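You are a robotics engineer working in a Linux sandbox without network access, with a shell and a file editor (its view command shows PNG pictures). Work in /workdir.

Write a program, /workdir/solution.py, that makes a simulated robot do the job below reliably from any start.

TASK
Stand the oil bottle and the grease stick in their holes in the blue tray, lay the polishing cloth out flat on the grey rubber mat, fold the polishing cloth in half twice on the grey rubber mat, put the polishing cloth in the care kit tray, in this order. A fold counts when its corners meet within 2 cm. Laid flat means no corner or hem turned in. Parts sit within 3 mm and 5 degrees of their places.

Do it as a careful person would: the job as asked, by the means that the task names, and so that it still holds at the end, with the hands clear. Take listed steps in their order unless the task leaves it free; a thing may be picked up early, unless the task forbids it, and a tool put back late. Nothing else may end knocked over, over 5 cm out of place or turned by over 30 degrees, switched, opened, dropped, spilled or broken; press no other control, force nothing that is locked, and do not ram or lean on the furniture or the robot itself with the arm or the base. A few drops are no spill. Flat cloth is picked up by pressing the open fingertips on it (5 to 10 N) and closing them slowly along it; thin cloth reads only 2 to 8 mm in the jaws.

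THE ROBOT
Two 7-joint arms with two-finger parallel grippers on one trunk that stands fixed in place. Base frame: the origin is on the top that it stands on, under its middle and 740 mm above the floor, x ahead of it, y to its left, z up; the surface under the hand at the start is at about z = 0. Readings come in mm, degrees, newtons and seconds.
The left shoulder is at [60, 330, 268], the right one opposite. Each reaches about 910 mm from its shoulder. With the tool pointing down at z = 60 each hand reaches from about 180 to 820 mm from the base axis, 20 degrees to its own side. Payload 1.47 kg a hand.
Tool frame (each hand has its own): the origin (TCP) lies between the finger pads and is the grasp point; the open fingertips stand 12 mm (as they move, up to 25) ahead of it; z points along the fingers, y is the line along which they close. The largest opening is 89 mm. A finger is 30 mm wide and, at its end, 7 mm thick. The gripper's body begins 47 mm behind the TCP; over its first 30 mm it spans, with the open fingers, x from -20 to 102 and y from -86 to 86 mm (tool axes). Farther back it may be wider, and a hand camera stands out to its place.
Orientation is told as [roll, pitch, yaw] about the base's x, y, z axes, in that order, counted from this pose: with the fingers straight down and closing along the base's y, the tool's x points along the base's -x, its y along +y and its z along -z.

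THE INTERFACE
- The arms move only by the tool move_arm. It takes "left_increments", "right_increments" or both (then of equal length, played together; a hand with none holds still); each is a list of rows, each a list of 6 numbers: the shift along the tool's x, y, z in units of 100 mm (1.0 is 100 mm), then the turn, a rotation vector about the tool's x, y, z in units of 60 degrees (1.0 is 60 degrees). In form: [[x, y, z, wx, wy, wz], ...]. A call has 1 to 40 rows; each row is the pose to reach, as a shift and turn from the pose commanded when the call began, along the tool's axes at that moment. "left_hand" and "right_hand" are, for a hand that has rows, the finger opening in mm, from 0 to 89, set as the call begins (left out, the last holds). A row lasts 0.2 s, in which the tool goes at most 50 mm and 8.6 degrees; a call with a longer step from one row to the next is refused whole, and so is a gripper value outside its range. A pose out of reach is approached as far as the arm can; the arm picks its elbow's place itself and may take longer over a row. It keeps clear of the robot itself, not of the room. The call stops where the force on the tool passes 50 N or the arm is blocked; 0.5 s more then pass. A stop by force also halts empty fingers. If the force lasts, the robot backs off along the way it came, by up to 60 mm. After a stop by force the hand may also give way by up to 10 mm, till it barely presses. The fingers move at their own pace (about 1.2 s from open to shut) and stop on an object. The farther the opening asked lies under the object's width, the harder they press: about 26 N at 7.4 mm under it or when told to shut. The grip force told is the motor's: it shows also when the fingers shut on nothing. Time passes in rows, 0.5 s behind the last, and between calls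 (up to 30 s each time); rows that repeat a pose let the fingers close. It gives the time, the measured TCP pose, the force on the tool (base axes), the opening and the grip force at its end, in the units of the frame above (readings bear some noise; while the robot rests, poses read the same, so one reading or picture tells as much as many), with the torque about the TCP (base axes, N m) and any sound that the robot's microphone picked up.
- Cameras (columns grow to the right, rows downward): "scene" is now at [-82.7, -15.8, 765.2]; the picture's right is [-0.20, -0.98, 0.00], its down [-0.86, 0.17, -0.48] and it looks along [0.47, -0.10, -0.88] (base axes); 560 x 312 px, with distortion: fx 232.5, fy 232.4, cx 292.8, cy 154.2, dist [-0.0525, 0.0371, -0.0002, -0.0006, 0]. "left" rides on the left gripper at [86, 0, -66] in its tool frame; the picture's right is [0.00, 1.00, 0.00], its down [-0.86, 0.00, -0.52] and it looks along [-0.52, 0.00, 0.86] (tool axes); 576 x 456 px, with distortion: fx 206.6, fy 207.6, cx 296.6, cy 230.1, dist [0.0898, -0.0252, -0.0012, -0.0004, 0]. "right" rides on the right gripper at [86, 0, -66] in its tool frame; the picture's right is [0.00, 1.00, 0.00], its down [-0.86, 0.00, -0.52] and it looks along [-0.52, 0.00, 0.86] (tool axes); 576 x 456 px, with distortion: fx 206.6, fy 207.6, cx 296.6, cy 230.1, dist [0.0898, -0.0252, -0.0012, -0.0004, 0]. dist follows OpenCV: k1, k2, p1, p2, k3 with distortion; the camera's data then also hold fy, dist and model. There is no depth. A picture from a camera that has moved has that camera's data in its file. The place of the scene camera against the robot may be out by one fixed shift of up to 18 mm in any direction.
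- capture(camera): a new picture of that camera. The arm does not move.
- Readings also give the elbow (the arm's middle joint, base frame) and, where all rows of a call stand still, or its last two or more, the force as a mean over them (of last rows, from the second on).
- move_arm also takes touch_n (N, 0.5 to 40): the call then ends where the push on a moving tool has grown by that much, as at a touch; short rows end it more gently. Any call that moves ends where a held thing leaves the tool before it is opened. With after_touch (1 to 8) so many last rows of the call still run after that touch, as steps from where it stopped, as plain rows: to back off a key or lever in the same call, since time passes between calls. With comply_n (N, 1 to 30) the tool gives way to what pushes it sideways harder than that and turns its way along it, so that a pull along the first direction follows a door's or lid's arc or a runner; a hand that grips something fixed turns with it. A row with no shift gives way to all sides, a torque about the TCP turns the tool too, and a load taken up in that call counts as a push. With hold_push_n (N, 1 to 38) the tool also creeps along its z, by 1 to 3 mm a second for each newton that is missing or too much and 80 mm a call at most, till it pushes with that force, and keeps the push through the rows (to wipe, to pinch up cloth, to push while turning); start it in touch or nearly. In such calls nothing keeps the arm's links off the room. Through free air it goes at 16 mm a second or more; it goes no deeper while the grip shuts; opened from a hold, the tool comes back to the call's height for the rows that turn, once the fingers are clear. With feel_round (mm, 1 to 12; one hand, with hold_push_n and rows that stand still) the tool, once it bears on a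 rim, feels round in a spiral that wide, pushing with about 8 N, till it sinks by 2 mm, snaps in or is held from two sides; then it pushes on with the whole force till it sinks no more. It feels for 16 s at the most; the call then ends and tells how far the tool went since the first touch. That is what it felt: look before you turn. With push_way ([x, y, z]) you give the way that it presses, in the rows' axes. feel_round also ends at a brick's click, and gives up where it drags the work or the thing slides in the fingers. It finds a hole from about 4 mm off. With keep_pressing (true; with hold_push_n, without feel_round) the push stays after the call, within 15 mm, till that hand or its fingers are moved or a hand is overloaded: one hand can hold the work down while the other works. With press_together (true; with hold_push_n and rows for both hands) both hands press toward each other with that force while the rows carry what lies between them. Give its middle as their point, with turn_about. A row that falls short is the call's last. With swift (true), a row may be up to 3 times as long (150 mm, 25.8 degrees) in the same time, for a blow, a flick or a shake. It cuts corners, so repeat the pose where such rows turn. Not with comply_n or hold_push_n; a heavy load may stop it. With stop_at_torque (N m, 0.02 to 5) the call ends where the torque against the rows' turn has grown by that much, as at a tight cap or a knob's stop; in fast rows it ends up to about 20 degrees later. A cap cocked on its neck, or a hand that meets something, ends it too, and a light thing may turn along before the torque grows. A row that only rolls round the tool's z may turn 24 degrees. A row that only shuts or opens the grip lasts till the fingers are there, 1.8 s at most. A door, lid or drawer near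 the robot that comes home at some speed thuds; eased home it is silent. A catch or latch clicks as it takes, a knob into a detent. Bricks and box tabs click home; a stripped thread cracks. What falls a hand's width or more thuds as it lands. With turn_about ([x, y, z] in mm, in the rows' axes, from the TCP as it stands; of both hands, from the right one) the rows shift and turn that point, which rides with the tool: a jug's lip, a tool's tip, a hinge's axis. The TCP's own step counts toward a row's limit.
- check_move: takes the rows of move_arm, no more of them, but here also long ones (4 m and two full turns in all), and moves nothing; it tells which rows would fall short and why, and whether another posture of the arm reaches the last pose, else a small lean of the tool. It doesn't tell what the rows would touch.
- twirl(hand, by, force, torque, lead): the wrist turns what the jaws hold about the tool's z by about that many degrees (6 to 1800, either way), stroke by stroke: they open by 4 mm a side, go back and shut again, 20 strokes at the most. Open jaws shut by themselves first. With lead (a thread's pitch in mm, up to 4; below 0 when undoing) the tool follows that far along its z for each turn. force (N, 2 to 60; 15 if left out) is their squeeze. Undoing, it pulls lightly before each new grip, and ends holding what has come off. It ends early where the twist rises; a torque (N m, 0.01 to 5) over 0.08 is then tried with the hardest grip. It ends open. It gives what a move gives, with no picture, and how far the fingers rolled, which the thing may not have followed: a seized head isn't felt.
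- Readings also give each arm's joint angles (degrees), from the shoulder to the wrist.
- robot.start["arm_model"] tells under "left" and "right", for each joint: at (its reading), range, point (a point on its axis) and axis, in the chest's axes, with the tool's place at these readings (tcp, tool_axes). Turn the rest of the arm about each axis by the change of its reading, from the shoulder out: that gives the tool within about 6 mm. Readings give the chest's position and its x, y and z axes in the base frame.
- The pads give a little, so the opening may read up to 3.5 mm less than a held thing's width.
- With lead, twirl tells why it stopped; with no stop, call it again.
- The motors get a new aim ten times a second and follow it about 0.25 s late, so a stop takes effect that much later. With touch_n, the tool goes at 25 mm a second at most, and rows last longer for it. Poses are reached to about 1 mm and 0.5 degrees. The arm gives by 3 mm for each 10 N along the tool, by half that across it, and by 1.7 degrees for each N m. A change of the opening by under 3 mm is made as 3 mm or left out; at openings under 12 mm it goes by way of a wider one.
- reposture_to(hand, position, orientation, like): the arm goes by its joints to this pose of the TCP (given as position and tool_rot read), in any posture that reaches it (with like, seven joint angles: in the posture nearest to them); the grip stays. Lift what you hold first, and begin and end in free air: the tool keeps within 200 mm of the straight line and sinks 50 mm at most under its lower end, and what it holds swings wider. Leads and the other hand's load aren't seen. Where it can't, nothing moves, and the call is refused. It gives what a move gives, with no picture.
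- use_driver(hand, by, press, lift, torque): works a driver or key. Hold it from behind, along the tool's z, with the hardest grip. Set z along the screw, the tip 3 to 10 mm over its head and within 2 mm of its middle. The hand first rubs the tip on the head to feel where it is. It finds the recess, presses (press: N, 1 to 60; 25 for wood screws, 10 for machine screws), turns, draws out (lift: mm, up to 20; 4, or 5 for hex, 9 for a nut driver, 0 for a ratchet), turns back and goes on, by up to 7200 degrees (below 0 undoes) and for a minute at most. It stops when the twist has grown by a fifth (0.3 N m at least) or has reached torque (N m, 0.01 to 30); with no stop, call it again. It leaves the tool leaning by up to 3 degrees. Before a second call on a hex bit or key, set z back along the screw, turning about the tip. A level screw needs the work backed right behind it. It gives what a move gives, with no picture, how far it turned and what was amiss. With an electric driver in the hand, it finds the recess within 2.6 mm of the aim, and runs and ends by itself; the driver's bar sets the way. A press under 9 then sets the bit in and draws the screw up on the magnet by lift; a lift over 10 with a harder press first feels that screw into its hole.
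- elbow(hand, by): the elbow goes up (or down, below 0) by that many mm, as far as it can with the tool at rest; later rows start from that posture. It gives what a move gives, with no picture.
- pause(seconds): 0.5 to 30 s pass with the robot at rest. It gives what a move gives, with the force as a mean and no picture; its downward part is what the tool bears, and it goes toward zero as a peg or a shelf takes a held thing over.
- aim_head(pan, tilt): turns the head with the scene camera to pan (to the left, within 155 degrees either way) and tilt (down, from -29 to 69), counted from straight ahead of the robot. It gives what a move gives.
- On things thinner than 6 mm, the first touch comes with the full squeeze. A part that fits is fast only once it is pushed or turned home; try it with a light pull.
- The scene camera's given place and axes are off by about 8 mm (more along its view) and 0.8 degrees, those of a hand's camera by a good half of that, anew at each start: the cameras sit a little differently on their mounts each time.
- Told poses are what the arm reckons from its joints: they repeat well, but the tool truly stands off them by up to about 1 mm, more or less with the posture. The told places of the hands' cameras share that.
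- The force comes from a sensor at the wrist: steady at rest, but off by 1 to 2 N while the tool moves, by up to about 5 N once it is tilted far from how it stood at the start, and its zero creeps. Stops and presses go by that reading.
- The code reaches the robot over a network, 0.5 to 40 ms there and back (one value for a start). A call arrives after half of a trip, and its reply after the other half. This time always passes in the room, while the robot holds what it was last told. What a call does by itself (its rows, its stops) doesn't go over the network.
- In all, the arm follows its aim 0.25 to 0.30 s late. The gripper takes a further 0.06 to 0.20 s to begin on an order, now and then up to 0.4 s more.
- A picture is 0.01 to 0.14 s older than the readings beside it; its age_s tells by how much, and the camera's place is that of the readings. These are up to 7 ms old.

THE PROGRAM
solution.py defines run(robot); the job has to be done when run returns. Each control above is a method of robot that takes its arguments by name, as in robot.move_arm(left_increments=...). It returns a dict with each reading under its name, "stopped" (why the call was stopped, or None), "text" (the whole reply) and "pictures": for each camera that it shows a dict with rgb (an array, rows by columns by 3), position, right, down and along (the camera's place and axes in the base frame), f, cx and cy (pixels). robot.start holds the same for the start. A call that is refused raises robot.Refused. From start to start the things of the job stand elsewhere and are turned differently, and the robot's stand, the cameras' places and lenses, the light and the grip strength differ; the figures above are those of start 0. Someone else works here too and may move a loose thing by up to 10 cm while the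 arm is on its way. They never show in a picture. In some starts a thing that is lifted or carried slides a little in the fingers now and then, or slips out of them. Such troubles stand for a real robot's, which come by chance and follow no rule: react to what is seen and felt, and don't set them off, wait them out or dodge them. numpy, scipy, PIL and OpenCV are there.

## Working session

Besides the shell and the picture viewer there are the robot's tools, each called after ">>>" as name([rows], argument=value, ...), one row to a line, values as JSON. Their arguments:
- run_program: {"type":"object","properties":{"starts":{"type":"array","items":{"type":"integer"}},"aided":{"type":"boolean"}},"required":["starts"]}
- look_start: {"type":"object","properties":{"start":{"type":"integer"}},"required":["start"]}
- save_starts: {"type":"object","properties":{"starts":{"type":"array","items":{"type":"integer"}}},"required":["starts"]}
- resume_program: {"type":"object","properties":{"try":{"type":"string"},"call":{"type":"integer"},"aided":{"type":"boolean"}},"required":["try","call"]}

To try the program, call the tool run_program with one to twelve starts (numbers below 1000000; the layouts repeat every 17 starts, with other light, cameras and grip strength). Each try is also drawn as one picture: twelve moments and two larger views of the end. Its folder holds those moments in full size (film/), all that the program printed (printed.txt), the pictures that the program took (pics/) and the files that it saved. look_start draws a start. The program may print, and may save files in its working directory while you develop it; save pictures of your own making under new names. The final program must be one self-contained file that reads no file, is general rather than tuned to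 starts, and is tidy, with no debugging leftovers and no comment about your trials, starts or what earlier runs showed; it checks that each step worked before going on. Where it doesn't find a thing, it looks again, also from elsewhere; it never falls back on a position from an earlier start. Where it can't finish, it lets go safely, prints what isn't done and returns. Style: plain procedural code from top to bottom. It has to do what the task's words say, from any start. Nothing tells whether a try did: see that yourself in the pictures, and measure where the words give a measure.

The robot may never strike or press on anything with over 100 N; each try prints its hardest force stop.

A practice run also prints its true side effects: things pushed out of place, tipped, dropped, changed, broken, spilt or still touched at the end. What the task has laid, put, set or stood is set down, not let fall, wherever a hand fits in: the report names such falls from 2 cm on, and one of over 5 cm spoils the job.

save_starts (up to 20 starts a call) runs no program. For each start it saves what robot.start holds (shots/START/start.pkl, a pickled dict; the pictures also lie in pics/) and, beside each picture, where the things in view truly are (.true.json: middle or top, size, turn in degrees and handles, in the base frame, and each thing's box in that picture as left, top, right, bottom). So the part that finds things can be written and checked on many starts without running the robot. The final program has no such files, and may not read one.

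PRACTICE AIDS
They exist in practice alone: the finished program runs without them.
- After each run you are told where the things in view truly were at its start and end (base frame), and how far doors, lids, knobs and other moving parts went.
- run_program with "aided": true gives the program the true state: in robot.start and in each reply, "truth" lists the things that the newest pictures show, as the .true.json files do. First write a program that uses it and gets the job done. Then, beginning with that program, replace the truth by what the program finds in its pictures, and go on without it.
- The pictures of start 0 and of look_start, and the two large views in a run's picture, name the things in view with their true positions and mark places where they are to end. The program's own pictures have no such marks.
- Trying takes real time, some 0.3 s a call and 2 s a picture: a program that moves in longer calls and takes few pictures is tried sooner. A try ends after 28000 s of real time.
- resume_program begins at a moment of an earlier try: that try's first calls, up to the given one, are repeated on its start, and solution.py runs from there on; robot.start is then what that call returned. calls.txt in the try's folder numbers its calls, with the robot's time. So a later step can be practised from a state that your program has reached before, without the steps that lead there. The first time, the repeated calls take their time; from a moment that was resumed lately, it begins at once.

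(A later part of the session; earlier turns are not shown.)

View /workdir/tmp/a.png

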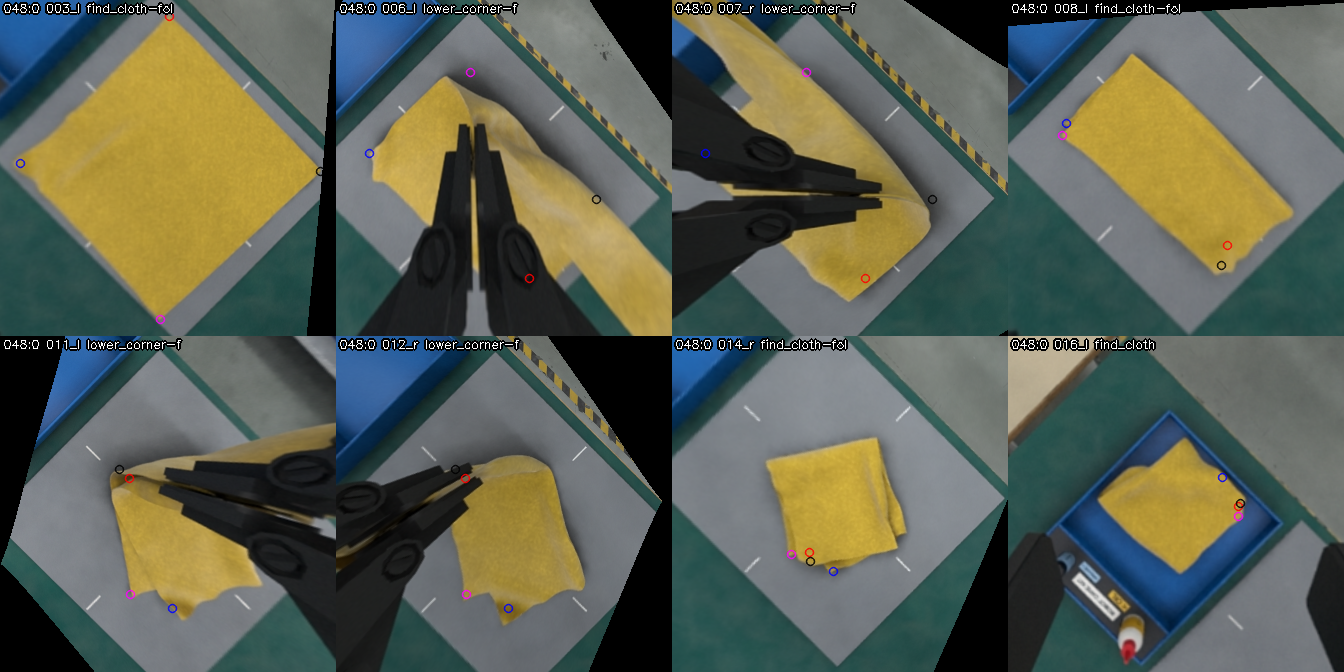

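```bash
cd /workdir; wc -l src/*.py
```

```text
  336 src/p0_head.py
  466 src/p1_sight.py
  190 src/p2_parts.py
  350 src/p3_cloth.py
  103 src/p4_fold.py
   10 src/p5_run.py
 1455 total
```

```bash
cd /workdir; cat src/p0_head.py src/p3_cloth.py
```

```text
"""Stow the oil bottle and the grease stick, then flatten, fold and stow the polishing cloth.

Lengths are in mm and angles in degrees, in the robot's base frame. A step that
finds it has not worked raises RuntimeError; its caller lets go, looks again and
starts over from what it sees.
"""
import itertools

import cv2
import numpy as np
from scipy.ndimage import gaussian_filter1d, map_coordinates, maximum_filter1d
from scipy.optimize import least_squares, minimize
from scipy.spatial.transform import Rotation

HANDS = ("left", "right")
OTHER = {"left": "right", "right": "left"}
SIDE = {"left": 1, "right": -1}
UP = np.array([0.0, 0.0, 1.0])
TOOL_DOWN = np.diag([-1.0, 1.0, -1.0])
TIP = 25.0                      # shut fingertips ahead of the TCP
CLEAR = 150.0                   # TCP height that clears everything on the table
HOVER = 82.0                    # how far above its grasp a hand clears a part
LOW, OVER_TRAY = 14.0, 46.0     # a carried part's foot above the table, and above the tray
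GRIPPER = np.array([(x, y, z) for x in (-15, 15) for half, z in ((35, 22), (45, -10), (70, -47)) for y in (-half, half)]
                   + [(x, y, -47) for x in (45, 75, 102) for y in (-30, 0, 30)])

MAT_SIZE, MAT_Z = (410.0, 370.0), 3.0
TRAY_SIZE, TRAY_Z, TRAY_FLOOR = (234.0, 294.0), 30.0, 4.0
STRIP_Z, HOLE_FLOOR, STRIP_OFFSET, HOLE_OFFSET, BAY_OFFSET = 27.0, 6.0, 115.0, 68.5, 30.0
CLOTH = 330.0

# A pinch, by the layers that it takes: how far inside the corner the inner finger lands, and the push in N.
PINCHES = {1: (42, 7), 2: (45, 10), 4: (48, 12)}
LAYER = 1.3

# Ways of the fingertips, as distance toward the cloth's body and height above the mat.
# They end a little above it, where a pinched corner has room to spring open.
DRAG = [(430, 440), (380, 330), (30, 50), (0, 30)]
TRAIL = [(310, 310), (280, 270), (20, 42), (0, 26)]
LAY = [(342, 322), (292, 283), (20, 50), (0, 24)]
FOLD_OUT = [(-55, 318), (15, 287), (60, 250), (195, 115)]
FOLD_BACK = [(105, 100), (45, 60), (3, 32), (0, 25)]
INTO_BAY = [(100, 320), (100, 270), (110, 215), (70, 175), (-10, 95), (-55, 50), (-68, 29)]

# Outlines are rings (height from, radius from, height to, radius to, colour). The
# first of the colours is the one to search for, and lies about the key height.
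PARTS = {
    "oil bottle": {
        "width": 32, "height": 94, "hole": 17.4, "colours": ("red", "yellow", "white"), "key height": 75,
        "outline": [(0, 15.8, 26.5, 15.8, "white"), (26.5, 15.8, 52, 15.8, "yellow"), (52, 15.8, 57, 15, "white"),
                    (57, 15, 65.5, 9, "white"), (65.5, 8.5, 76.7, 8.5, "red"), (76.7, 3.4, 94, 1.6, "red")]},
    "grease stick": {
        "width": 22, "height": 64, "hole": 12.2, "colours": ("sky", "black"), "key height": 24,
        "outline": [(1.5, 10, 52.4, 10.3, "sky"), (52.4, 10.6, 64, 10.6, "black")]},
}

G = {}                          # the robot, its last reading and what has been found


# ---------------------------------------------------------------- geometry

def way(angle):
    return np.array([np.cos(np.radians(angle)), np.sin(np.radians(angle))])


def bearing(v):
    return np.degrees(np.arctan2(v[1], v[0]))


def wrap(angle):
    return (angle + 180) % 360 - 180


def length(v):
    return np.linalg.norm(v, axis=-1)


def unit(v):
    return v / np.maximum(length(v), 1e-9)[..., None]


def at(xy, z):
    xy = np.asarray(xy, float)[..., :2]
    return np.concatenate([xy, np.broadcast_to(z, xy.shape[:-1])[..., None]], -1)


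def local(points, middle, angle):
    """Points of the table in the axes of something that lies at middle, turned by angle."""
    return (np.asarray(points)[..., :2] - middle) @ np.c_[way(angle), way(angle + 90)]


def beyond_mat(points):
    """How far points lie outside the mat; below zero inside it."""
    return (np.abs(local(points, *G["mat"])) - np.divide(MAT_SIZE, 2)).max(-1)


def beyond_tray(points):
    return (np.abs(local(points, *G["tray"])) - np.divide(TRAY_SIZE[::-1], 2)).max(-1)


def turn(vector):
    return Rotation.from_rotvec(np.radians(vector)).as_matrix()


def leaning(direction, angle):
    """The turn that swings downward fingers toward a level direction."""
    return turn(angle * np.array([direction[1], -direction[0], 0.0]))


def tool(yaw):
    return turn(yaw * UP) @ TOOL_DOWN


# ---------------------------------------------------------------- reach

def azimuth(hand, p):
    return bearing(p[:2] - G["shoulder"][hand][:2])


def wrist_turn(hand, p, yaw):
    """Where the last joint stands in its travel, 0 to 360; it cannot pass those ends."""
    return SIDE[hand] * (yaw - azimuth(hand, p)) % 360


def overreach(hand, p, R):
    """By how much the wrist would be too far from the shoulder or too near to it."""
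    out = p - G["shoulder"][hand]
    wrist = out - 247 * R[:, 2] - 76 * unit(out - (out @ R[:, 2]) * R[:, 2])
    return max(length(wrist) - 635, 168 - wrist[:2] @ unit(out[:2]), 0)


def lean_needed(hand, tip):
    """The least lean, outward or (below zero) inward, with which the fingertips reach tip."""
    out = tip - G["shoulder"][hand]
    angles = np.array(sorted(np.arange(-46, 47, 2.0), key=abs))
    s, c = np.sin(np.radians(angles)), np.cos(np.radians(angles))
    radius = length(out[:2]) - (247 + TIP) * s - 76 * c
    height = out[2] + (247 + TIP) * c - 76 * s
    miss = np.maximum(np.maximum(np.hypot(radius, height) - 638, 168 - radius), 0)
    return angles[np.argmin(miss)], miss.min()


def tip_pose(hand, tip, yaw):
    """The pose with the fingertips at tip, upright where the arm allows."""
    R = leaning(way(azimuth(hand, tip)), lean_needed(hand, tip)[0]) @ tool(yaw)
    return tip - TIP * R[:, 2], R


def strain(hand, tip):
    """How awkward a place is for a hand: its lean, and its nearness to what it must not touch."""
    lean, miss = lean_needed(hand, tip)
    cost = abs(lean) + miss
    cost += max(260 - length(tip[:2] - G["shoulder"][OTHER[hand]][:2]), 0)
    cost += max(170 - length(tip[:2]), 0)
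    for place in G["stowed"].values():
        cost += max(120 - length(tip[:2] - place), 0) * (tip[2] < 110) / 2
    return cost


def yaw_cost(hand, tips, yaws):
    """How badly a run of poses suits the last joint, or swings the camera into something."""
    angles = np.unwrap([wrist_turn(hand, p, yaw) for p, yaw in zip(tips, yaws)], period=360)
    cost = 10 * max(14 - angles.min(), angles.max() - 346, 0) + np.abs(angles - 170).max() / 40
    for tip, yaw in zip(tips, yaws):
        camera = tip[:2] - 95 * way(yaw)
        cost += max(110 - length(camera), 0)
        cost += sum(max(130 - length(camera - G["shoulder"][h][:2]), 0) for h in HANDS)
        cost += sum(max(85 - length(camera - place), 0) for place in G["stowed"].values()) * (tip[2] < 70)
    return cost


def best_yaw(hand, tips, yaws):
    """The fingers look alike after half a turn: give the first yaw in its better version."""
    return yaws[0] + min((0, 180), key=lambda k: yaw_cost(hand, tips, np.add(yaws, k)))


# ---------------------------------------------------------------- motion

def reading(hand, name):
    return G["reading"][hand + "_" + name]


def pose_of(hand):
    R = Rotation.from_euler("xyz", reading(hand, "tool_rot"), degrees=True).as_matrix()
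    return np.array(reading(hand, "position"), float), R @ TOOL_DOWN


def shifted(hand, by):
    p, R = pose_of(hand)
    return p + by, R


def yaw_and_lean(hand, p, R):
    axis = np.cross(-UP, R[:, 2])
    lean = unit(axis) * np.degrees(np.arctan2(length(axis), -R[2, 2]))
    turned = wrist_turn(hand, p, bearing(-(turn(lean).T @ R)[:, 0]))
    if np.allclose(p, pose_of(hand)[0]) and np.allclose(R, pose_of(hand)[1]):
        joint = reading(hand, "joint angles")[6] + 180
        turned = joint + wrap(turned - joint)
    return azimuth(hand, p) + SIDE[hand] * turned, lean


def between(hand, start, end, count, arc):
    """Poses from start to end, straight or in an arc about the shoulder, within the last joint's travel."""
    (p0, _), (p1, _) = start, end
    (yaw0, lean0), (yaw1, lean1) = yaw_and_lean(hand, *start), yaw_and_lean(hand, *end)
    centre = G["shoulder"][hand][:2]
    poses = []
    for t in np.arange(1, count + 1) / count:
        p = p0 + t * (p1 - p0)
        if arc:
            radius = (1 - t) * length(p0[:2] - centre) + t * length(p1[:2] - centre)
            p = at(centre + radius * way((1 - t) * azimuth(hand, p0) + t * azimuth(hand, p1)), p[2])
        poses.append((p, turn(lean0 + t * (lean1 - lean0)) @ tool(yaw0 + t * (yaw1 - yaw0))))
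    return poses


def increment(start, end):
    (p0, R0), (p1, R1) = start, end
    return np.r_[R0.T @ (p1 - p0) / 100, np.degrees(Rotation.from_matrix(R0.T @ R1).as_rotvec()) / 60]


def rows_needed(hand, start, end, step, arc):
    poses = [start] + between(hand, start, end, 12, arc)
    steps = np.array([increment(a, b) for a, b in zip(poses, poses[1:])])
    return max(1, int(np.ceil(12 * max(100 * length(steps[:, :3]).max() / step, 60 * length(steps[:, 3:]).max() / 8))))


def play(paths, grip=None, **options):
    """Run one call's worth of poses for each hand."""
    for hand, poses in paths.items():
        options[hand + "_increments"] = [increment(pose_of(hand), pose).tolist() for pose in poses]
        if grip is not None:
            options[hand + "_hand"] = float(grip)
    try:
        G["reading"] = G["robot"].move_arm(**options)
    except G["robot"].Refused as refusal:
        raise RuntimeError("a move was refused: %s" % refusal)
    return G["reading"]["stopped"]


def move(goals, step=45, grip=None, rest=0, arc=False, exact=True, **options):
    """Take the hands, in step, through their lists of poses. True if a touch ended the move."""
    goals = {hand: list(poses) for hand, poses in goals.items()}
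    for _ in range(12):
        paths, stage = {hand: [] for hand in goals}, []
        starts = {hand: pose_of(hand) for hand in goals}
        for k, ends in enumerate(zip(*goals.values())):
            ends = dict(zip(goals, ends))
            count = max(rows_needed(hand, starts[hand], ends[hand], step, arc) for hand in goals)
            for hand in goals:
                paths[hand] += between(hand, starts[hand], ends[hand], count, arc)
            starts = ends
            stage += [k] * count
        paths = {hand: (poses + poses[-1:] * rest)[:40] for hand, poses in paths.items()}
        stopped = play(paths, grip, **options)
        grip, done = None, 40
        if stopped and "left the tool" in stopped:
            # Cloth that settles in the jaws is told in the same words as a loss.
            check_hold()
            done = int(stopped.split("row ")[1].split()[0]) - 1
        elif stopped and "touch_n" in options:
            return True
        elif stopped:
            raise RuntimeError("the arm was stopped: " + stopped)
        elif exact:
            for hand, poses in paths.items():
                miss = increment(pose_of(hand), poses[-1])
                if 100 * length(miss[:3]) > 12 or 60 * length(miss[3:]) > 6:
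                    raise RuntimeError("the %s hand fell short of its aim" % hand)
        if done >= len(stage):
            check_hold()
            return False
        goals = {hand: poses[stage[done]:] for hand, poses in goals.items()}
    raise RuntimeError("a move kept being stopped")


def check_hold():
    for hand, least in G["holding"].items():
        if reading(hand, "finger_gap") < least:
            raise RuntimeError("the %s hand lost its hold" % hand)


def stay(hands, rows=1, grip=None, **options):
    return play({hand: [pose_of(hand)] * rows for hand in hands}, grip, **options)


def release(hands, gap):
    for hand in hands:
        G["holding"].pop(hand, None)
    stay(hands, 3, gap)


def parked(hand):
    """Off to the hand's own side, with its wrist turned much as it is."""
    angle = SIDE[hand] * 25
    turned = np.clip(reading(hand, "joint angles")[6] + 180, 60, 300)
    return at(G["shoulder"][hand][:2] + 380 * way(angle), 300), tool(angle + SIDE[hand] * turned)


def travel(goals, **options):
    """Take empty hands to their poses over everything on the table; an idle hand makes room."""
    idle = [hand for hand in HANDS if hand not in goals and hand not in G["holding"]]
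    travel_together({hand: parked(hand) for hand in idle if length(pose_of(hand)[0] - parked(hand)[0]) > 30}, grip=89)
    travel_together(goals, **options)


def travel_together(goals, **options):
    routes = {}
    for hand, (p1, R1) in goals.items():
        p0, R0 = pose_of(hand)
        floor = CLEAR if length(increment((p0, R0), (at(p1, p0[2]), R1))) > 0.7 else 0
        if p0[2] < max(floor, 80) - 10:
            move({hand: [(at(p0, max(floor, 80)), R0)]})
        routes[hand] = [(at(p1, max(p1[2], floor)), R1), (p1, R1)]
    if routes:
        move(routes, arc=True, **options)


def let_go():
    """Set down whatever is still in the fingers, open them and draw the hands up."""
    holding = [hand for hand in G["holding"] if reading(hand, "finger_gap") >= G["holding"][hand]]
    G["holding"].clear()
    for hand in sorted(HANDS, key=lambda h: h not in holding):
        try:
            p, R = pose_of(hand)
            if hand in holding and p[2] > 60:
                move({hand: [(at(p, min(p[2], 130)), R)]})
                move({hand: [(at(p, 45), R)]}, step=5, touch_n=4)
            if p[2] < CLEAR:
                stay([hand], 3, max(50, reading(hand, "finger_gap")))
                move({hand: [shifted(hand, (CLEAR - pose_of(hand)[0][2]) * UP)]})
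        except RuntimeError as trouble:
            print("While letting go:", trouble)




# ---------------------------------------------------------------- pinching and carrying cloth

def fingertips(hand):
    p, R = pose_of(hand)
    return p + TIP * R[:, 2]


def yaw_now(hand):
    return yaw_and_lean(hand, *pose_of(hand))[0]


def tips_ahead(gap):
    return np.interp(gap, (0, 25, 40, 55, 70, 89), (24.6, 25.3, 24.4, 22.1, 18.8, 12.3))


def jaws_pose(hand, grip, depth, gap, z, stack=0):
    """Fingers astride a corner, with their tips at height z and the inner one a depth inside it, whatever the gap.

    The outer finger is held lower by the stack under the inner one, unless it still has the mat's edge to climb.
    """
    corner, inward, yaw = grip
    climbs = ground_height(corner + (depth - gap - 3) * inward) < ground_height(corner + depth * inward)
    tilt = leaning(inward, np.degrees(np.arctan2(-1 if climbs else stack, max(gap, 12) + 7)))
    pitched = (tilt @ tool(yaw) @ turn((0, pitch, 0)) for pitch in sorted(range(-32, 33, 4), key=abs))
    R = min(pitched, key=lambda R: overreach(hand, at(corner + depth / 2 * inward, MAT_Z + TIP), R))
    return at(corner + (depth - max(gap, 3) / 2) * inward, z) - tips_ahead(gap) * R[:, 2], R


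def press_and_slide(grips, depth, gaps, push, above, stack=0):
    """Come down on the cloth, and work the outer finger through these gaps while the inner one keeps its place."""
    move({hand: [jaws_pose(hand, grip, depth, gaps[0], ground_height(grip[0] + depth * grip[1]) + above + rise, stack)
< truncated lines 370-375 >
...ems()}, gap, hold_push_n=push)


def pinch(grips, layers, heaped=False):
    """Take cloth at each hand's (corner, inward, yaw), after a close look at the corner."""
    depth, push = PINCHES[layers]
    gap = depth + 12
    travel({hand: jaws_pose(hand, grip, depth, gap, 90) for hand, grip in grips.items()}, grip=gap, rest=1, exact=False)
    for hand, (corner, inward, yaw) in grips.items():
        picture = capture(hand)
        seen = None if heaped else tip_near(picture, corner, inward, 25)
        grips[hand] = (corner if seen is None else seen, inward, yaw)
        inside, outside = colour(picture, "yellow", at(grips[hand][0] + np.outer((depth - 8, -25), inward), MAT_Z))
        if inside < 0.5 or outside > 0.5:
            raise RuntimeError("the cloth is no longer where it was")
    press_and_slide(grips, depth, (gap, 38, 25, 14, 0), push, 20 if heaped else 6 + layers * LAYER, layers * LAYER)
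    for hand, (_, inward, yaw) in grips.items():
        G["holding"][hand], G["inward"][hand] = 1.0, bearing(inward) - yaw
    check_hold()


def smooth(grips, inside, gaps=(40, 52, 64, 74)):
    """Press the outer finger on the cloth, this far inside its edge, and draw it outward."""
    depth = inside + gaps[0]
    travel({hand: jaws_pose(hand, grip, depth, gaps[0], 58) for hand, grip in grips.items()}, grip=gaps[0], rest=1, exact=False)
    press_and_slide(grips, depth, gaps, 8, 10)
    move({hand: [shifted(hand, 60 * UP)] for hand in grips})


def grip_now(hand, layers):
    """The corner that a hand holds, as it will lie when it is flat again."""
    inward = way(yaw_now(hand) + G["inward"][hand])
    return fingertips(hand)[:2] - (PINCHES[layers][0] - 1.5) * inward, inward, yaw_now(hand)


def poses_along(hand, tips, yaws):
    """Poses for the fingertips' way on from where they are; the wrist stops short of its travel's ends."""
    turns = [wrist_turn(hand, p, yaw) for p, yaw in zip([fingertips(hand), *tips], [yaw_now(hand), *yaws])]
    turns = np.clip(np.unwrap(turns, period=360)[1:], 10, 350)
    return [tip_pose(hand, tip, azimuth(hand, tip) + SIDE[hand] * turned) for tip, turned in zip(tips, turns)]


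def way_along(profile, origin, body):
    return [at(origin + s * body, MAT_Z + z) for s, z in profile]


def hem_between(left, right):
    """A line between the hands: its middle, the bearing that it faces and its width."""
    return (left + right) / 2, wrap(bearing(left - right) - 90), length((left - right)[:2])


def hem_ends(hand, middles, facings, width):
    return [middle + at(SIDE[hand] * width / 2 * way(facing + 90), 0) for middle, facing in zip(middles, facings)]


def hem_cost(middles, facing, width):
    """How awkward it is to carry a hem through these places; the arms must not come to cross."""
    ends = {hand: hem_ends(hand, middles, [facing] * len(middles), width) for hand in HANDS}
    cost = (facing / 15) ** 2 + 3 * max(abs(facing) - 60, 0)
    for hand in HANDS:
        strains = [strain(hand, tip) for tip in ends[hand]]
        cost += max(strains) + strains[-1] + 2 * max(10 - beyond_tray(ends[hand]).min(), 0)
    return cost


def carry_hem(middles, facing=None, width=None, step=30, **options):
    """Carry what both hands hold through these places. It turns and widens on the way to the first."""
    start, facing_now, width_now = hem_between(*map(fingertips, HANDS))
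    turned = 0 if facing is None else wrap(facing - facing_now)
    shares = np.linspace(0, 1, int(abs(turned) / 15) + 2)[1:]
    middles = [start + share * (middles[0] - start) for share in shares] + list(middles[1:])
    turns = turned * np.r_[shares, np.ones(len(middles) - len(shares))]
    ends = {hand: hem_ends(hand, middles, facing_now + turns, width or width_now) for hand in HANDS}
    return move({hand: poses_along(hand, ends[hand], yaw_now(hand) + turns) for hand in HANDS}, step=step, **options)


def plan_hem(ends, slant, middles, facing):
    """The cost and the grips of taking a hem by its corners and carrying it through these places.

    The cloth's body lies to the left of the way from the first end to the second.
    """
    body = way(bearing(ends[1] - ends[0]) + 90)
    corners = dict(zip(HANDS, sorted(ends, key=lambda end: -end[1])))
    middle, facing_now, width = hem_between(*corners.values())
    width -= 80 * way(slant)[1]
    cost = hem_cost([at(middle + 30 * body, MAT_Z)], facing_now, width) + abs(facing - facing_now) / 10
    grips = {}
    for hand, corner in corners.items():
        outward = SIDE[hand] * way(facing_now + 90)
        inward, yaw = way(slant) @ [body, -outward], bearing(way(slant) @ [-outward, -body])
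        tips = [at(corner + 30 * inward, MAT_Z), *hem_ends(hand, middles, [facing] * len(middles), width)]
        yaws = yaw + np.r_[0, np.full(len(middles), facing - facing_now)]
        # The cameras go on the outside where they can; between hands that are close they have no room.
        costs = [yaw_cost(hand, tips, yaws), yaw_cost(hand, tips, yaws + 180) + 20 + 5 * max(250 - width, 0)]
        grips[hand] = (corner, inward, yaw + 180 * np.argmin(costs))
        pitch = np.degrees(length(jaws_pose(hand, grips[hand], 42, 54, MAT_Z)[1][:2, 2]))
        cost += min(costs) + strain(hand, tips[0]) + 4 * pitch
    return cost + hem_cost(middles, facing, width), grips


def side_of(ends):
    """Whether the cloth's body lies ahead of this hem (1) or behind it (-1)."""
    return 1 if ends[0][1] > ends[1][1] else -1


def lift_hem(body, height, slack):
    """Peel the cloth off the table, rising toward its body so as not to drag it."""
    middle, _, width = hem_between(*map(fingertips, HANDS))
    carry_hem(way_along([(10, 30), (50, 130), (110, height)], middle[:2], body), width=width - slack, step=40)


def stretch(side=None):
    """Draw the hands apart, in front of the robot, until the cloth between them is taut. Gives their distance.

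    With the side that the cloth's body lies on, each hand first turns to suit a corner of a hem.
    """
    middle = at(np.mean([G["shoulder"][hand] for hand in HANDS], 0)[:2] + (340, 0), 340)
    carry_hem([middle], 0, rest=2)
    if side:
        move({hand: poses_along(hand, [fingertips(hand)], [bearing((side, -SIDE[hand])) - G["inward"][hand]]) for hand in HANDS})
    if not carry_hem([middle], 0, 470, step=5, touch_n=3):
        raise RuntimeError("the cloth did not come taut")
    check_hold()
    return hem_between(*map(fingertips, HANDS))[2] - 8


# ---------------------------------------------------------------- laying the cloth out flat

def off_table(points):
    spots = at(points, 0)
    table = colour(G["survey"], "green", spots) + colour(G["survey"], "yellow", spots) > 0.5
    return np.where(table | (beyond_mat(points) < 0), 0, 60) + np.maximum(70 - beyond_tray(points), 0)


def pinch_edge(picture, outline):
    """Take the cloth by its edge, best a hand's width along a hem from a flat corner. Gives the hand that has it."""
    inward, unlikely = inward_of(outline, 20), np.full(len(outline), 40.0)
    for tip, sign, run in itertools.product(tips_of(picture, outline), (1, -1), range(80, 130)):
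        k = (tip["index"] + sign * run) % len(outline)
        unlikely[k] = min(unlikely[k], tip["fault"] + 3 * max(run - length(outline[k] - tip["place"]), 0) + abs(run - 105) / 5)
    unlikely += np.abs(bends(outline)) / 5 + G["dice"].uniform(0, 6, len(outline))

    def grip(hand, k, slant):
        closing = way(bearing(inward[k]) + slant)
        return outline[k], closing, best_yaw(hand, [at(outline[k], 0)], [bearing(closing) + 90])

    def cost(choice):
        hand, k, _ = choice
        tip = at(outline[k] + 30 * inward[k], MAT_Z)
        return (unlikely[k] + 1.5 * strain(hand, tip) + yaw_cost(hand, [tip], [grip(*choice)[2]])
                + off_table(outline[[k]] - 15 * inward[k])[0] / 2 - 4 * SIDE[hand])
    choice = min(itertools.product(HANDS, range(0, len(outline), 10), (-28, 28)), key=cost)
    pinch({choice[0]: grip(*choice)}, 1, heaped=True)
    return choice[0]


def drag_out(hand):
    """Let the cloth hang from one hand and trail it out, so that a corner comes to lie at its far end."""
    def cost(choice):
        end, body = choice[0], way(SIDE[hand] * choice[1])
        tails = end + np.outer((0, 250, 350, 450), body)
        return (sum(strain(hand, tip) for tip in way_along(DRAG[::3], end, body)) + off_table(tails).sum()
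                + sum(strain(OTHER[hand], at(tail, MAT_Z)) for tail in tails[1:])
                + abs(choice[1] + 90) / 5 + length(tails[2] - G["mat"][0]) / 20)
    end, angle = min(itertools.product(grid(G["mat"][0], 240, 40).reshape(-1, 2), range(-135, -44, 15)), key=cost)
    body = way(SIDE[hand] * angle)
    tips = [at(fingertips(hand), 300)] + way_along(DRAG, end, body)
    move({hand: [tip_pose(hand, tips[0], yaw_now(hand))]
          + [tip_pose(hand, tip, azimuth(hand, tip) + SIDE[hand] * 150) for tip in tips[1:]]}, step=35)
    return end + 300 * body


def pinch_tip(hand, near, score):
    """Look at the cloth about a place, and take the tip that scores best."""
    picture, outline = look_at_cloth(hand, near, 240)
    tips = [] if outline is None else tips_of(picture, outline)
    if not tips:
        raise RuntimeError("no corner of the cloth was seen")
    best = max(tips, key=lambda tip: score(tip["place"]) - min(tip["fault"], 30))
    corner, inward = best["place"], best["inward"]
    pinch({hand: (corner, inward, best_yaw(hand, [at(corner, 0)], [bearing(inward) + 90]))}, 1)
    return inward


def trail_out(width):
    """Lay what hangs between the hands toward the robot, with its lowest tip on the mat."""
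    def cost(choice):
        end, facing = choice
        lowest = end + np.outer((200, 310), way(facing))
        return (hem_cost(way_along(TRAIL[::3], end, way(facing)), facing, width)
                + np.maximum(beyond_mat(lowest) + 40, 0).sum() + sum(strain(hand, at(lowest[1], MAT_Z)) for hand in HANDS))
    end, facing = min(itertools.product(grid(G["mat"][0], 240, 40).reshape(-1, 2), range(-60, 61, 20)), key=cost)
    carry_hem(way_along(TRAIL, end, way(facing)), facing, width)
    return end, way(facing)


def plan_lay(side):
    """The cost, end and facing of the best lay on the mat, with the body ahead of the hem (1) or behind it (-1)."""
    middle, angle = G["mat"]
    plans = []
    for facing, shift in itertools.product(wrap(angle + np.arange(0, 360, 90)), (-18, 0, 18)):
        end = middle + shift * way(angle) - side * (CLOTH / 2 - 25) * way(facing)
        plans.append((hem_cost(way_along(LAY[::3], end, side * way(facing)), facing, 290) + abs(shift) / 6, end, facing))
    return min(plans, key=lambda plan: plan[0])


def lay_flat(side, width):
    _, end, facing = plan_lay(side)
    body = side * way(facing)
    carry_hem(way_along(LAY[:1], end, body), facing, width, rest=3)
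    carry_hem(way_along(LAY[1:], end, body), facing, width)
    G["cloth"] = G["mat"][0]
    release(HANDS, 45)


def shake_out(picture, outline):
    """From any heap, get to two neighbouring corners: what hangs lowest is a corner."""
    older = pinch_edge(picture, outline)
    G["cloth"] = None
    tail = drag_out(older)
    pinch_tip(OTHER[older], tail, lambda tip: length(tip - fingertips(older)[:2]))
    lift_hem(np.zeros(2), 320, 30)
    width = stretch()
    for _ in range(3):
        end, body = trail_out(width)
        kept = fingertips(OTHER[older])[:2]
        release([older], 50)
        inward = pinch_tip(older, end + 170 * body, lambda tip: (tip - end) @ body - max(270 - length(tip - kept), 0))
        facing = hem_between(*map(fingertips, HANDS))[1]
        side = np.sign(inward @ way(facing))
        lift_hem(side * way(facing), 320, 30)
        width = stretch(side)
        if 245 < width < 320:
            break
        older = OTHER[older]
    lay_flat(side, width)


def plan_relay(picture, outline):
    """The grips and the side of the best hem that lies whole and flat, or None."""
    plans = []
    for a, b in itertools.permutations(tips_of(picture, outline), 2):
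        ends = np.array([a["place"], b["place"]])
        edge = np.roll(outline, -a["index"], 0)[:(b["index"] - a["index"]) % len(outline)]
        crooked = np.abs(local(edge, ends[0], bearing(ends[1] - ends[0]))[:, 1]).max()
        short = abs(length(ends[1] - ends[0]) - CLOTH)
        if short < 35 and crooked < 25 and max(a["fault"], b["fault"]) < 22:
            side = side_of(ends)
            _, end, facing = plan_lay(side)
            cost, grips = plan_hem(ends, 45, way_along(LAY[::3], end, side * way(facing)), facing)
            plans.append((cost / 4 + short + crooked + a["fault"] + b["fault"], grips, side))
    return min(plans, key=lambda plan: plan[0])[1:] if plans else None


def corners_of(picture, outline):
    """The four tips at the corners of the cloth's box, or None."""
    tips = tips_of(picture, outline)
    found = [min(tips, key=lambda tip: length(tip["place"] - corner), default=None) for corner in box_of(outline)]
    whole = tips and all(length(tip["place"] - corner) < 40 for tip, corner in zip(found, box_of(outline)))
    return found if whole else None


def sides_of(corners):
    return length(np.roll(corners, -1, 0) - corners)


def flat_report(picture, outline):
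    tips = corners_of(picture, outline)
    if tips is None:
        return None
    corners = np.array([tip["place"] for tip in tips])
    return area(outline) / CLOTH ** 2, sides_of(corners), np.array([tip["fault"] for tip in tips]), beyond_mat(outline).max()


def lies_flat(picture, outline):
    report = flat_report(picture, outline)
    return report is not None and report[0] > 0.96 and report[1].min() > 315 and report[2].max() < 12 and report[3] < 0


def smooth_corners(outline):
    """Smooth out those corners that lie near their places."""
    box, spots = box_of(outline), []
    for corner in box:
        inward = unit(box.mean(0) - corner)
        tip = farthest(outline, -inward)
        if length(tip - corner) < 35:
            spots.append((nearer_hand(tip), tip, inward))
    for hand, tip, inward in sorted(spots, key=lambda spot: -pose_of(spot[0])[0][2]):
        smooth({hand: (tip, inward, best_yaw(hand, [at(tip, 0)], [bearing(inward) + 90]))}, 17)


def lay_again(grips, side):
    pinch(grips, 1)
    lift_hem(side * way(hem_between(*map(fingertips, HANDS))[1]), 320, 5)
    lay_flat(side, stretch())


def flatten():
    picture, outline = find_cloth()
    for _ in range(8):
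        if area(outline) > 0.75 * CLOTH ** 2:
            smooth_corners(outline)
            picture, outline = find_cloth()
        if lies_flat(picture, outline):
            return
        plan = area(outline) > 0.6 * CLOTH ** 2 and plan_relay(picture, outline)
        if plan:
            lay_again(*plan)
        else:
            shake_out(picture, outline)
        picture, outline = find_cloth()
    raise RuntimeError("the cloth would not lie flat")
```

```bash
cd /workdir; cat src/p4_fold.py src/p5_run.py; cat dev/x3.py dev/y3.py dev/build.sh dev/res.py
```

```text
# ---------------------------------------------------------------- folding the cloth

def folded_corners(size):
    """The corners of the cloth, which has to lie as a rectangle of this size."""
    picture, outline = find_cloth()
    tips = corners_of(picture, outline)
    corners = tips and np.array([tip["place"] for tip in tips])
    if tips is None or np.abs(np.sort(sides_of(corners)) - np.repeat(size, 2)).max() > 22:
        G["folds"] = None
        raise RuntimeError("the cloth does not lie as it should")
    return corners


def plan_fold(corners, width, slant):
    """The grips on a hem of this width, and where the folded cloth's hems are to lie: side, middle and facing."""
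    plans = []
    for ends in zip(corners, np.roll(corners, -1, 0)):
        if abs(length(ends[1] - ends[0]) - width) > 40:
            continue
        side = side_of(ends)
        for facing, middle in itertools.product(range(-60, 61, 15), grid(G["mat"][0], 50, 50).reshape(-1, 2)):
            body, across = side * way(facing), way(facing + 90)
            margin = -beyond_mat([middle + a * CLOTH / 4 * body + b * width / 2 * across for a in (-1, 1) for b in (-1, 1)]).max()
            if margin > 5:
                hem = middle - CLOTH / 4 * body
                cost, grips = plan_hem(ends, slant, way_along(FOLD_OUT[::3] + FOLD_BACK[-1:], hem, body), facing)
                cost += max(40 - margin, 0) + length(middle - G["mat"][0]) / 20
                if width > 0.75 * CLOTH:
                    cost += min(hem_cost([at(middle + a * 125 * across, MAT_Z)], wrap(2 * facing + 180) / 2, 130) for a in (-1, 1))
                plans.append((cost, grips, side, hem, facing))
    return min(plans, key=lambda plan: plan[0])[1:]


def lower_corner(hand, guess, outward):
    ground = grid(guess, 85, 1)
    yellow = np.uint8(colour(capture(hand), "yellow", at(ground, MAT_Z + LAYER)) > 0.5)
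    points = ground[cv2.morphologyEx(yellow, cv2.MORPH_OPEN, np.ones((3, 3), np.uint8)) > 0]
    if len(points) < 500:
        raise RuntimeError("a lower corner of the cloth was not seen")
    return farthest(points, outward)


def fold(layers, slant):
    """Lift one hem until the cloth hangs, lay its lower half down, and bring the hem back over the lower corners."""
    width = CLOTH / layers
    grips, side, hem, facing = plan_fold(folded_corners((width, CLOTH)), width, slant)
    pinch(grips, layers)
    G["folds"] = None
    facing_before = hem_between(*map(fingertips, HANDS))[1]
    lift_hem(side * way(facing_before), 318, 2)
    body = side * way(facing)
    carry_hem(way_along(FOLD_OUT[:1], hem, body), facing, rest=3)
    carry_hem(way_along(FOLD_OUT[1:], hem, body), facing, rest=1)
    outward = {hand: SIDE[hand] * way(facing + 90) for hand in HANDS}
    lower = {hand: lower_corner(hand, hem + width / 2 * outward[hand], unit(outward[hand] - body)) for hand in HANDS}
    _, facing, _ = hem_between(*lower.values())
    middle, facing_now, _ = hem_between(*map(fingertips, HANDS))
    loose = [hand for hand in HANDS if layers == 1 or SIDE[hand] * way(facing_before + 90) @ G["loose"] > 0]
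    hem = np.mean([lower[hand] - local(grip_now(hand, layers)[0], middle[:2], facing_now) @ [way(facing), way(facing + 90)]
                   for hand in loose], 0)
    body = side * way(facing)
    carry_hem(way_along(FOLD_BACK, hem, body), facing, rest=1)
    grips = {hand: grip_now(hand, layers) for hand in HANDS}
    release(HANDS, 45)
    smooth(grips, 24)
    G["cloth"] = hem + CLOTH / 6 * body
    G["loose"] = -body if layers == 1 else way(bearing(G["loose"]) + facing - facing_before) - body
    G["folds"] = layers


# ---------------------------------------------------------------- putting the cloth in the tray

def stow_cloth():
    """Take all four corners together, and trail the folded cloth into the bay along a diagonal."""
    find_tray()
    corners = folded_corners((CLOTH / 2, CLOTH / 2))
    corner = corners[np.argmax(corners @ G["loose"])]
    inward = unit(corners.mean(0) - corner)
    middle, angle = G["tray"]
    bay = middle + BAY_OFFSET * way(angle)

    def course(choice):
        body, flip = way(angle + choice[0]), choice[1]
        tips = [at(corner + 45 * inward, MAT_Z), at(corner + 100 * inward, 320), *way_along(INTO_BAY, bay, body)]
        return tips, np.r_[[bearing(inward)] * 2, [bearing(body)] * len(INTO_BAY)] + flip

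    def cost(choice):
        tips, yaws = course(choice)
        return (yaw_cost("left", tips, yaws) + max(strain("left", tip) for tip in tips[2:]) + strain("left", tips[-1])
                + abs(wrap(yaws[-1] - yaws[0])) / 30)
    choice = min(itertools.product((45, 135, 225, 315), (90, 270)), key=cost)
    tips, yaws = course(choice)
    pinch({"left": (corner, inward, yaws[0])}, 4)
    G["folds"] = None
    poses = poses_along("left", [tips[0] + at(10 * inward, 50), *tips[1:]], yaws)
    move({"left": poses[:3]}, step=35, rest=3)
    move({"left": poses[3:]}, step=20, rest=2)
    grip = grip_now("left", 4)
    release(["left"], 45)
    smooth({"left": grip}, 24, (40, 50))
    G["cloth"] = bay


# ---------------------------------------------------------------- the job

def begin(robot):
    cameras = HANDS + ("scene",)
    G.update({"robot": robot, "reading": robot.start, "holding": {}, "stowed": {}, "tray": None, "hole end": None,
              "cloth": None, "inward": {}, "dice": np.random.default_rng(0),
              "mount": {c: np.zeros(6) for c in cameras}, "gain": {c: np.ones(3) for c in cameras},
              "shoulder": {h: np.add(robot.start["chest position"], robot.start["arm_model"][h]["point"][1]) for h in HANDS}})

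def run(robot):
    begin(robot)
    find_mat()
    for name in PARTS:
        for attempt in range(5):
            try:
                stow_part(name); break
            except RuntimeError as e:
                print("trouble", name, e, G["reading"]["t"]); let_go()
    laid = 0
    for attempt in range(6):
        try:
            picture, outline = find_cloth()
            print("LAID", flat_report(picture, outline), _cloth())
            if area(outline) > 0.75 * CLOTH ** 2:
                smooth_corners(outline)
                picture, outline = find_cloth()
                print("FLAT?", flat_report(picture, outline), _cloth())
            if lies_flat(picture, outline) or laid == 3: break
            plan = area(outline) > 0.6 * CLOTH ** 2 and plan_relay(picture, outline)
            if plan: lay_again(*plan)
            else: shake_out(picture, outline)
            laid += 1
        except RuntimeError as e:
            print("@ trouble", e, G["reading"]["t"]); let_go()
    try:
        fold(1, 45); print("FOLD1", _cloth())
        fold(2, 25); print("FOLD2", _cloth())
        stow_cloth(); print("STOWED", _cloth())
        find_cloth()
    except RuntimeError as e:
        print("@ trouble", e, G["reading"]["t"]); let_go()
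FOLDERS = ["042_start0", "042_start11"]
def pairs():
    c = true_corners(); return "d01 %.0f d12 %.0f d23 %.0f d30 %.0f d02 %.0f d13 %.0f" % tuple(length(c[i] - c[j]) for i, j in ((0,1),(1,2),(2,3),(3,0),(0,2),(1,3)))
def run(robot):
    resume(robot); G["inward"] = {}
    picture, outline = find_cloth()
    smooth_corners(outline)
    picture, outline = find_cloth()
    print("@ FLAT?", flat_report(picture, outline), _cloth())
    fold(1, 45); print("@ FOLD1", _cloth(), pairs())
    fold(2, 25); print("@ FOLD2", _cloth(), pairs())
    stow_cloth(); print("@ STOWED", _cloth(), pairs())
    find_cloth()
#!/bin/bash
# build.sh [extra.py]  -> dev solution with hooks
cd /workdir
cat src/p[0-9]*.py dev/trace.py dev/res.py $(for f in "$@"; do echo dev/$f; done) dev/hooks.py > solution.py
python3 -m py_compile solution.py && wc -l solution.py

def resume(robot):
    """rebuild G from the saved picture nearest before this moment"""
    import glob
    t, best = robot.start["t"], None
    for folder in FOLDERS:
        for f in sorted(glob.glob("/workdir/runs/%s/v*.pkl" % folder))[::-1]:
            d = pickle.load(open(f, "rb"))
            if abs(d["reading"]["t"] - t) < 0.25 and length(np.subtract(d["reading"]["left_position"], robot.start["left_position"])) < 2 \
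               and length(np.subtract(d["reading"]["right_position"], robot.start["right_position"])) < 2:
                best = f; break
            if d["reading"]["t"] < t - 1: break
        if best: break
    print("@ resumed", best)
    G.update(d["G"]); G.update(robot=robot, reading=robot.start); D["truth"].update({k: v for k, v in d["all"].items() if k not in D["truth"]})
def true_corners():
    return np.array(D["truth"]["polishing cloth"]["own_corners"], float)
```

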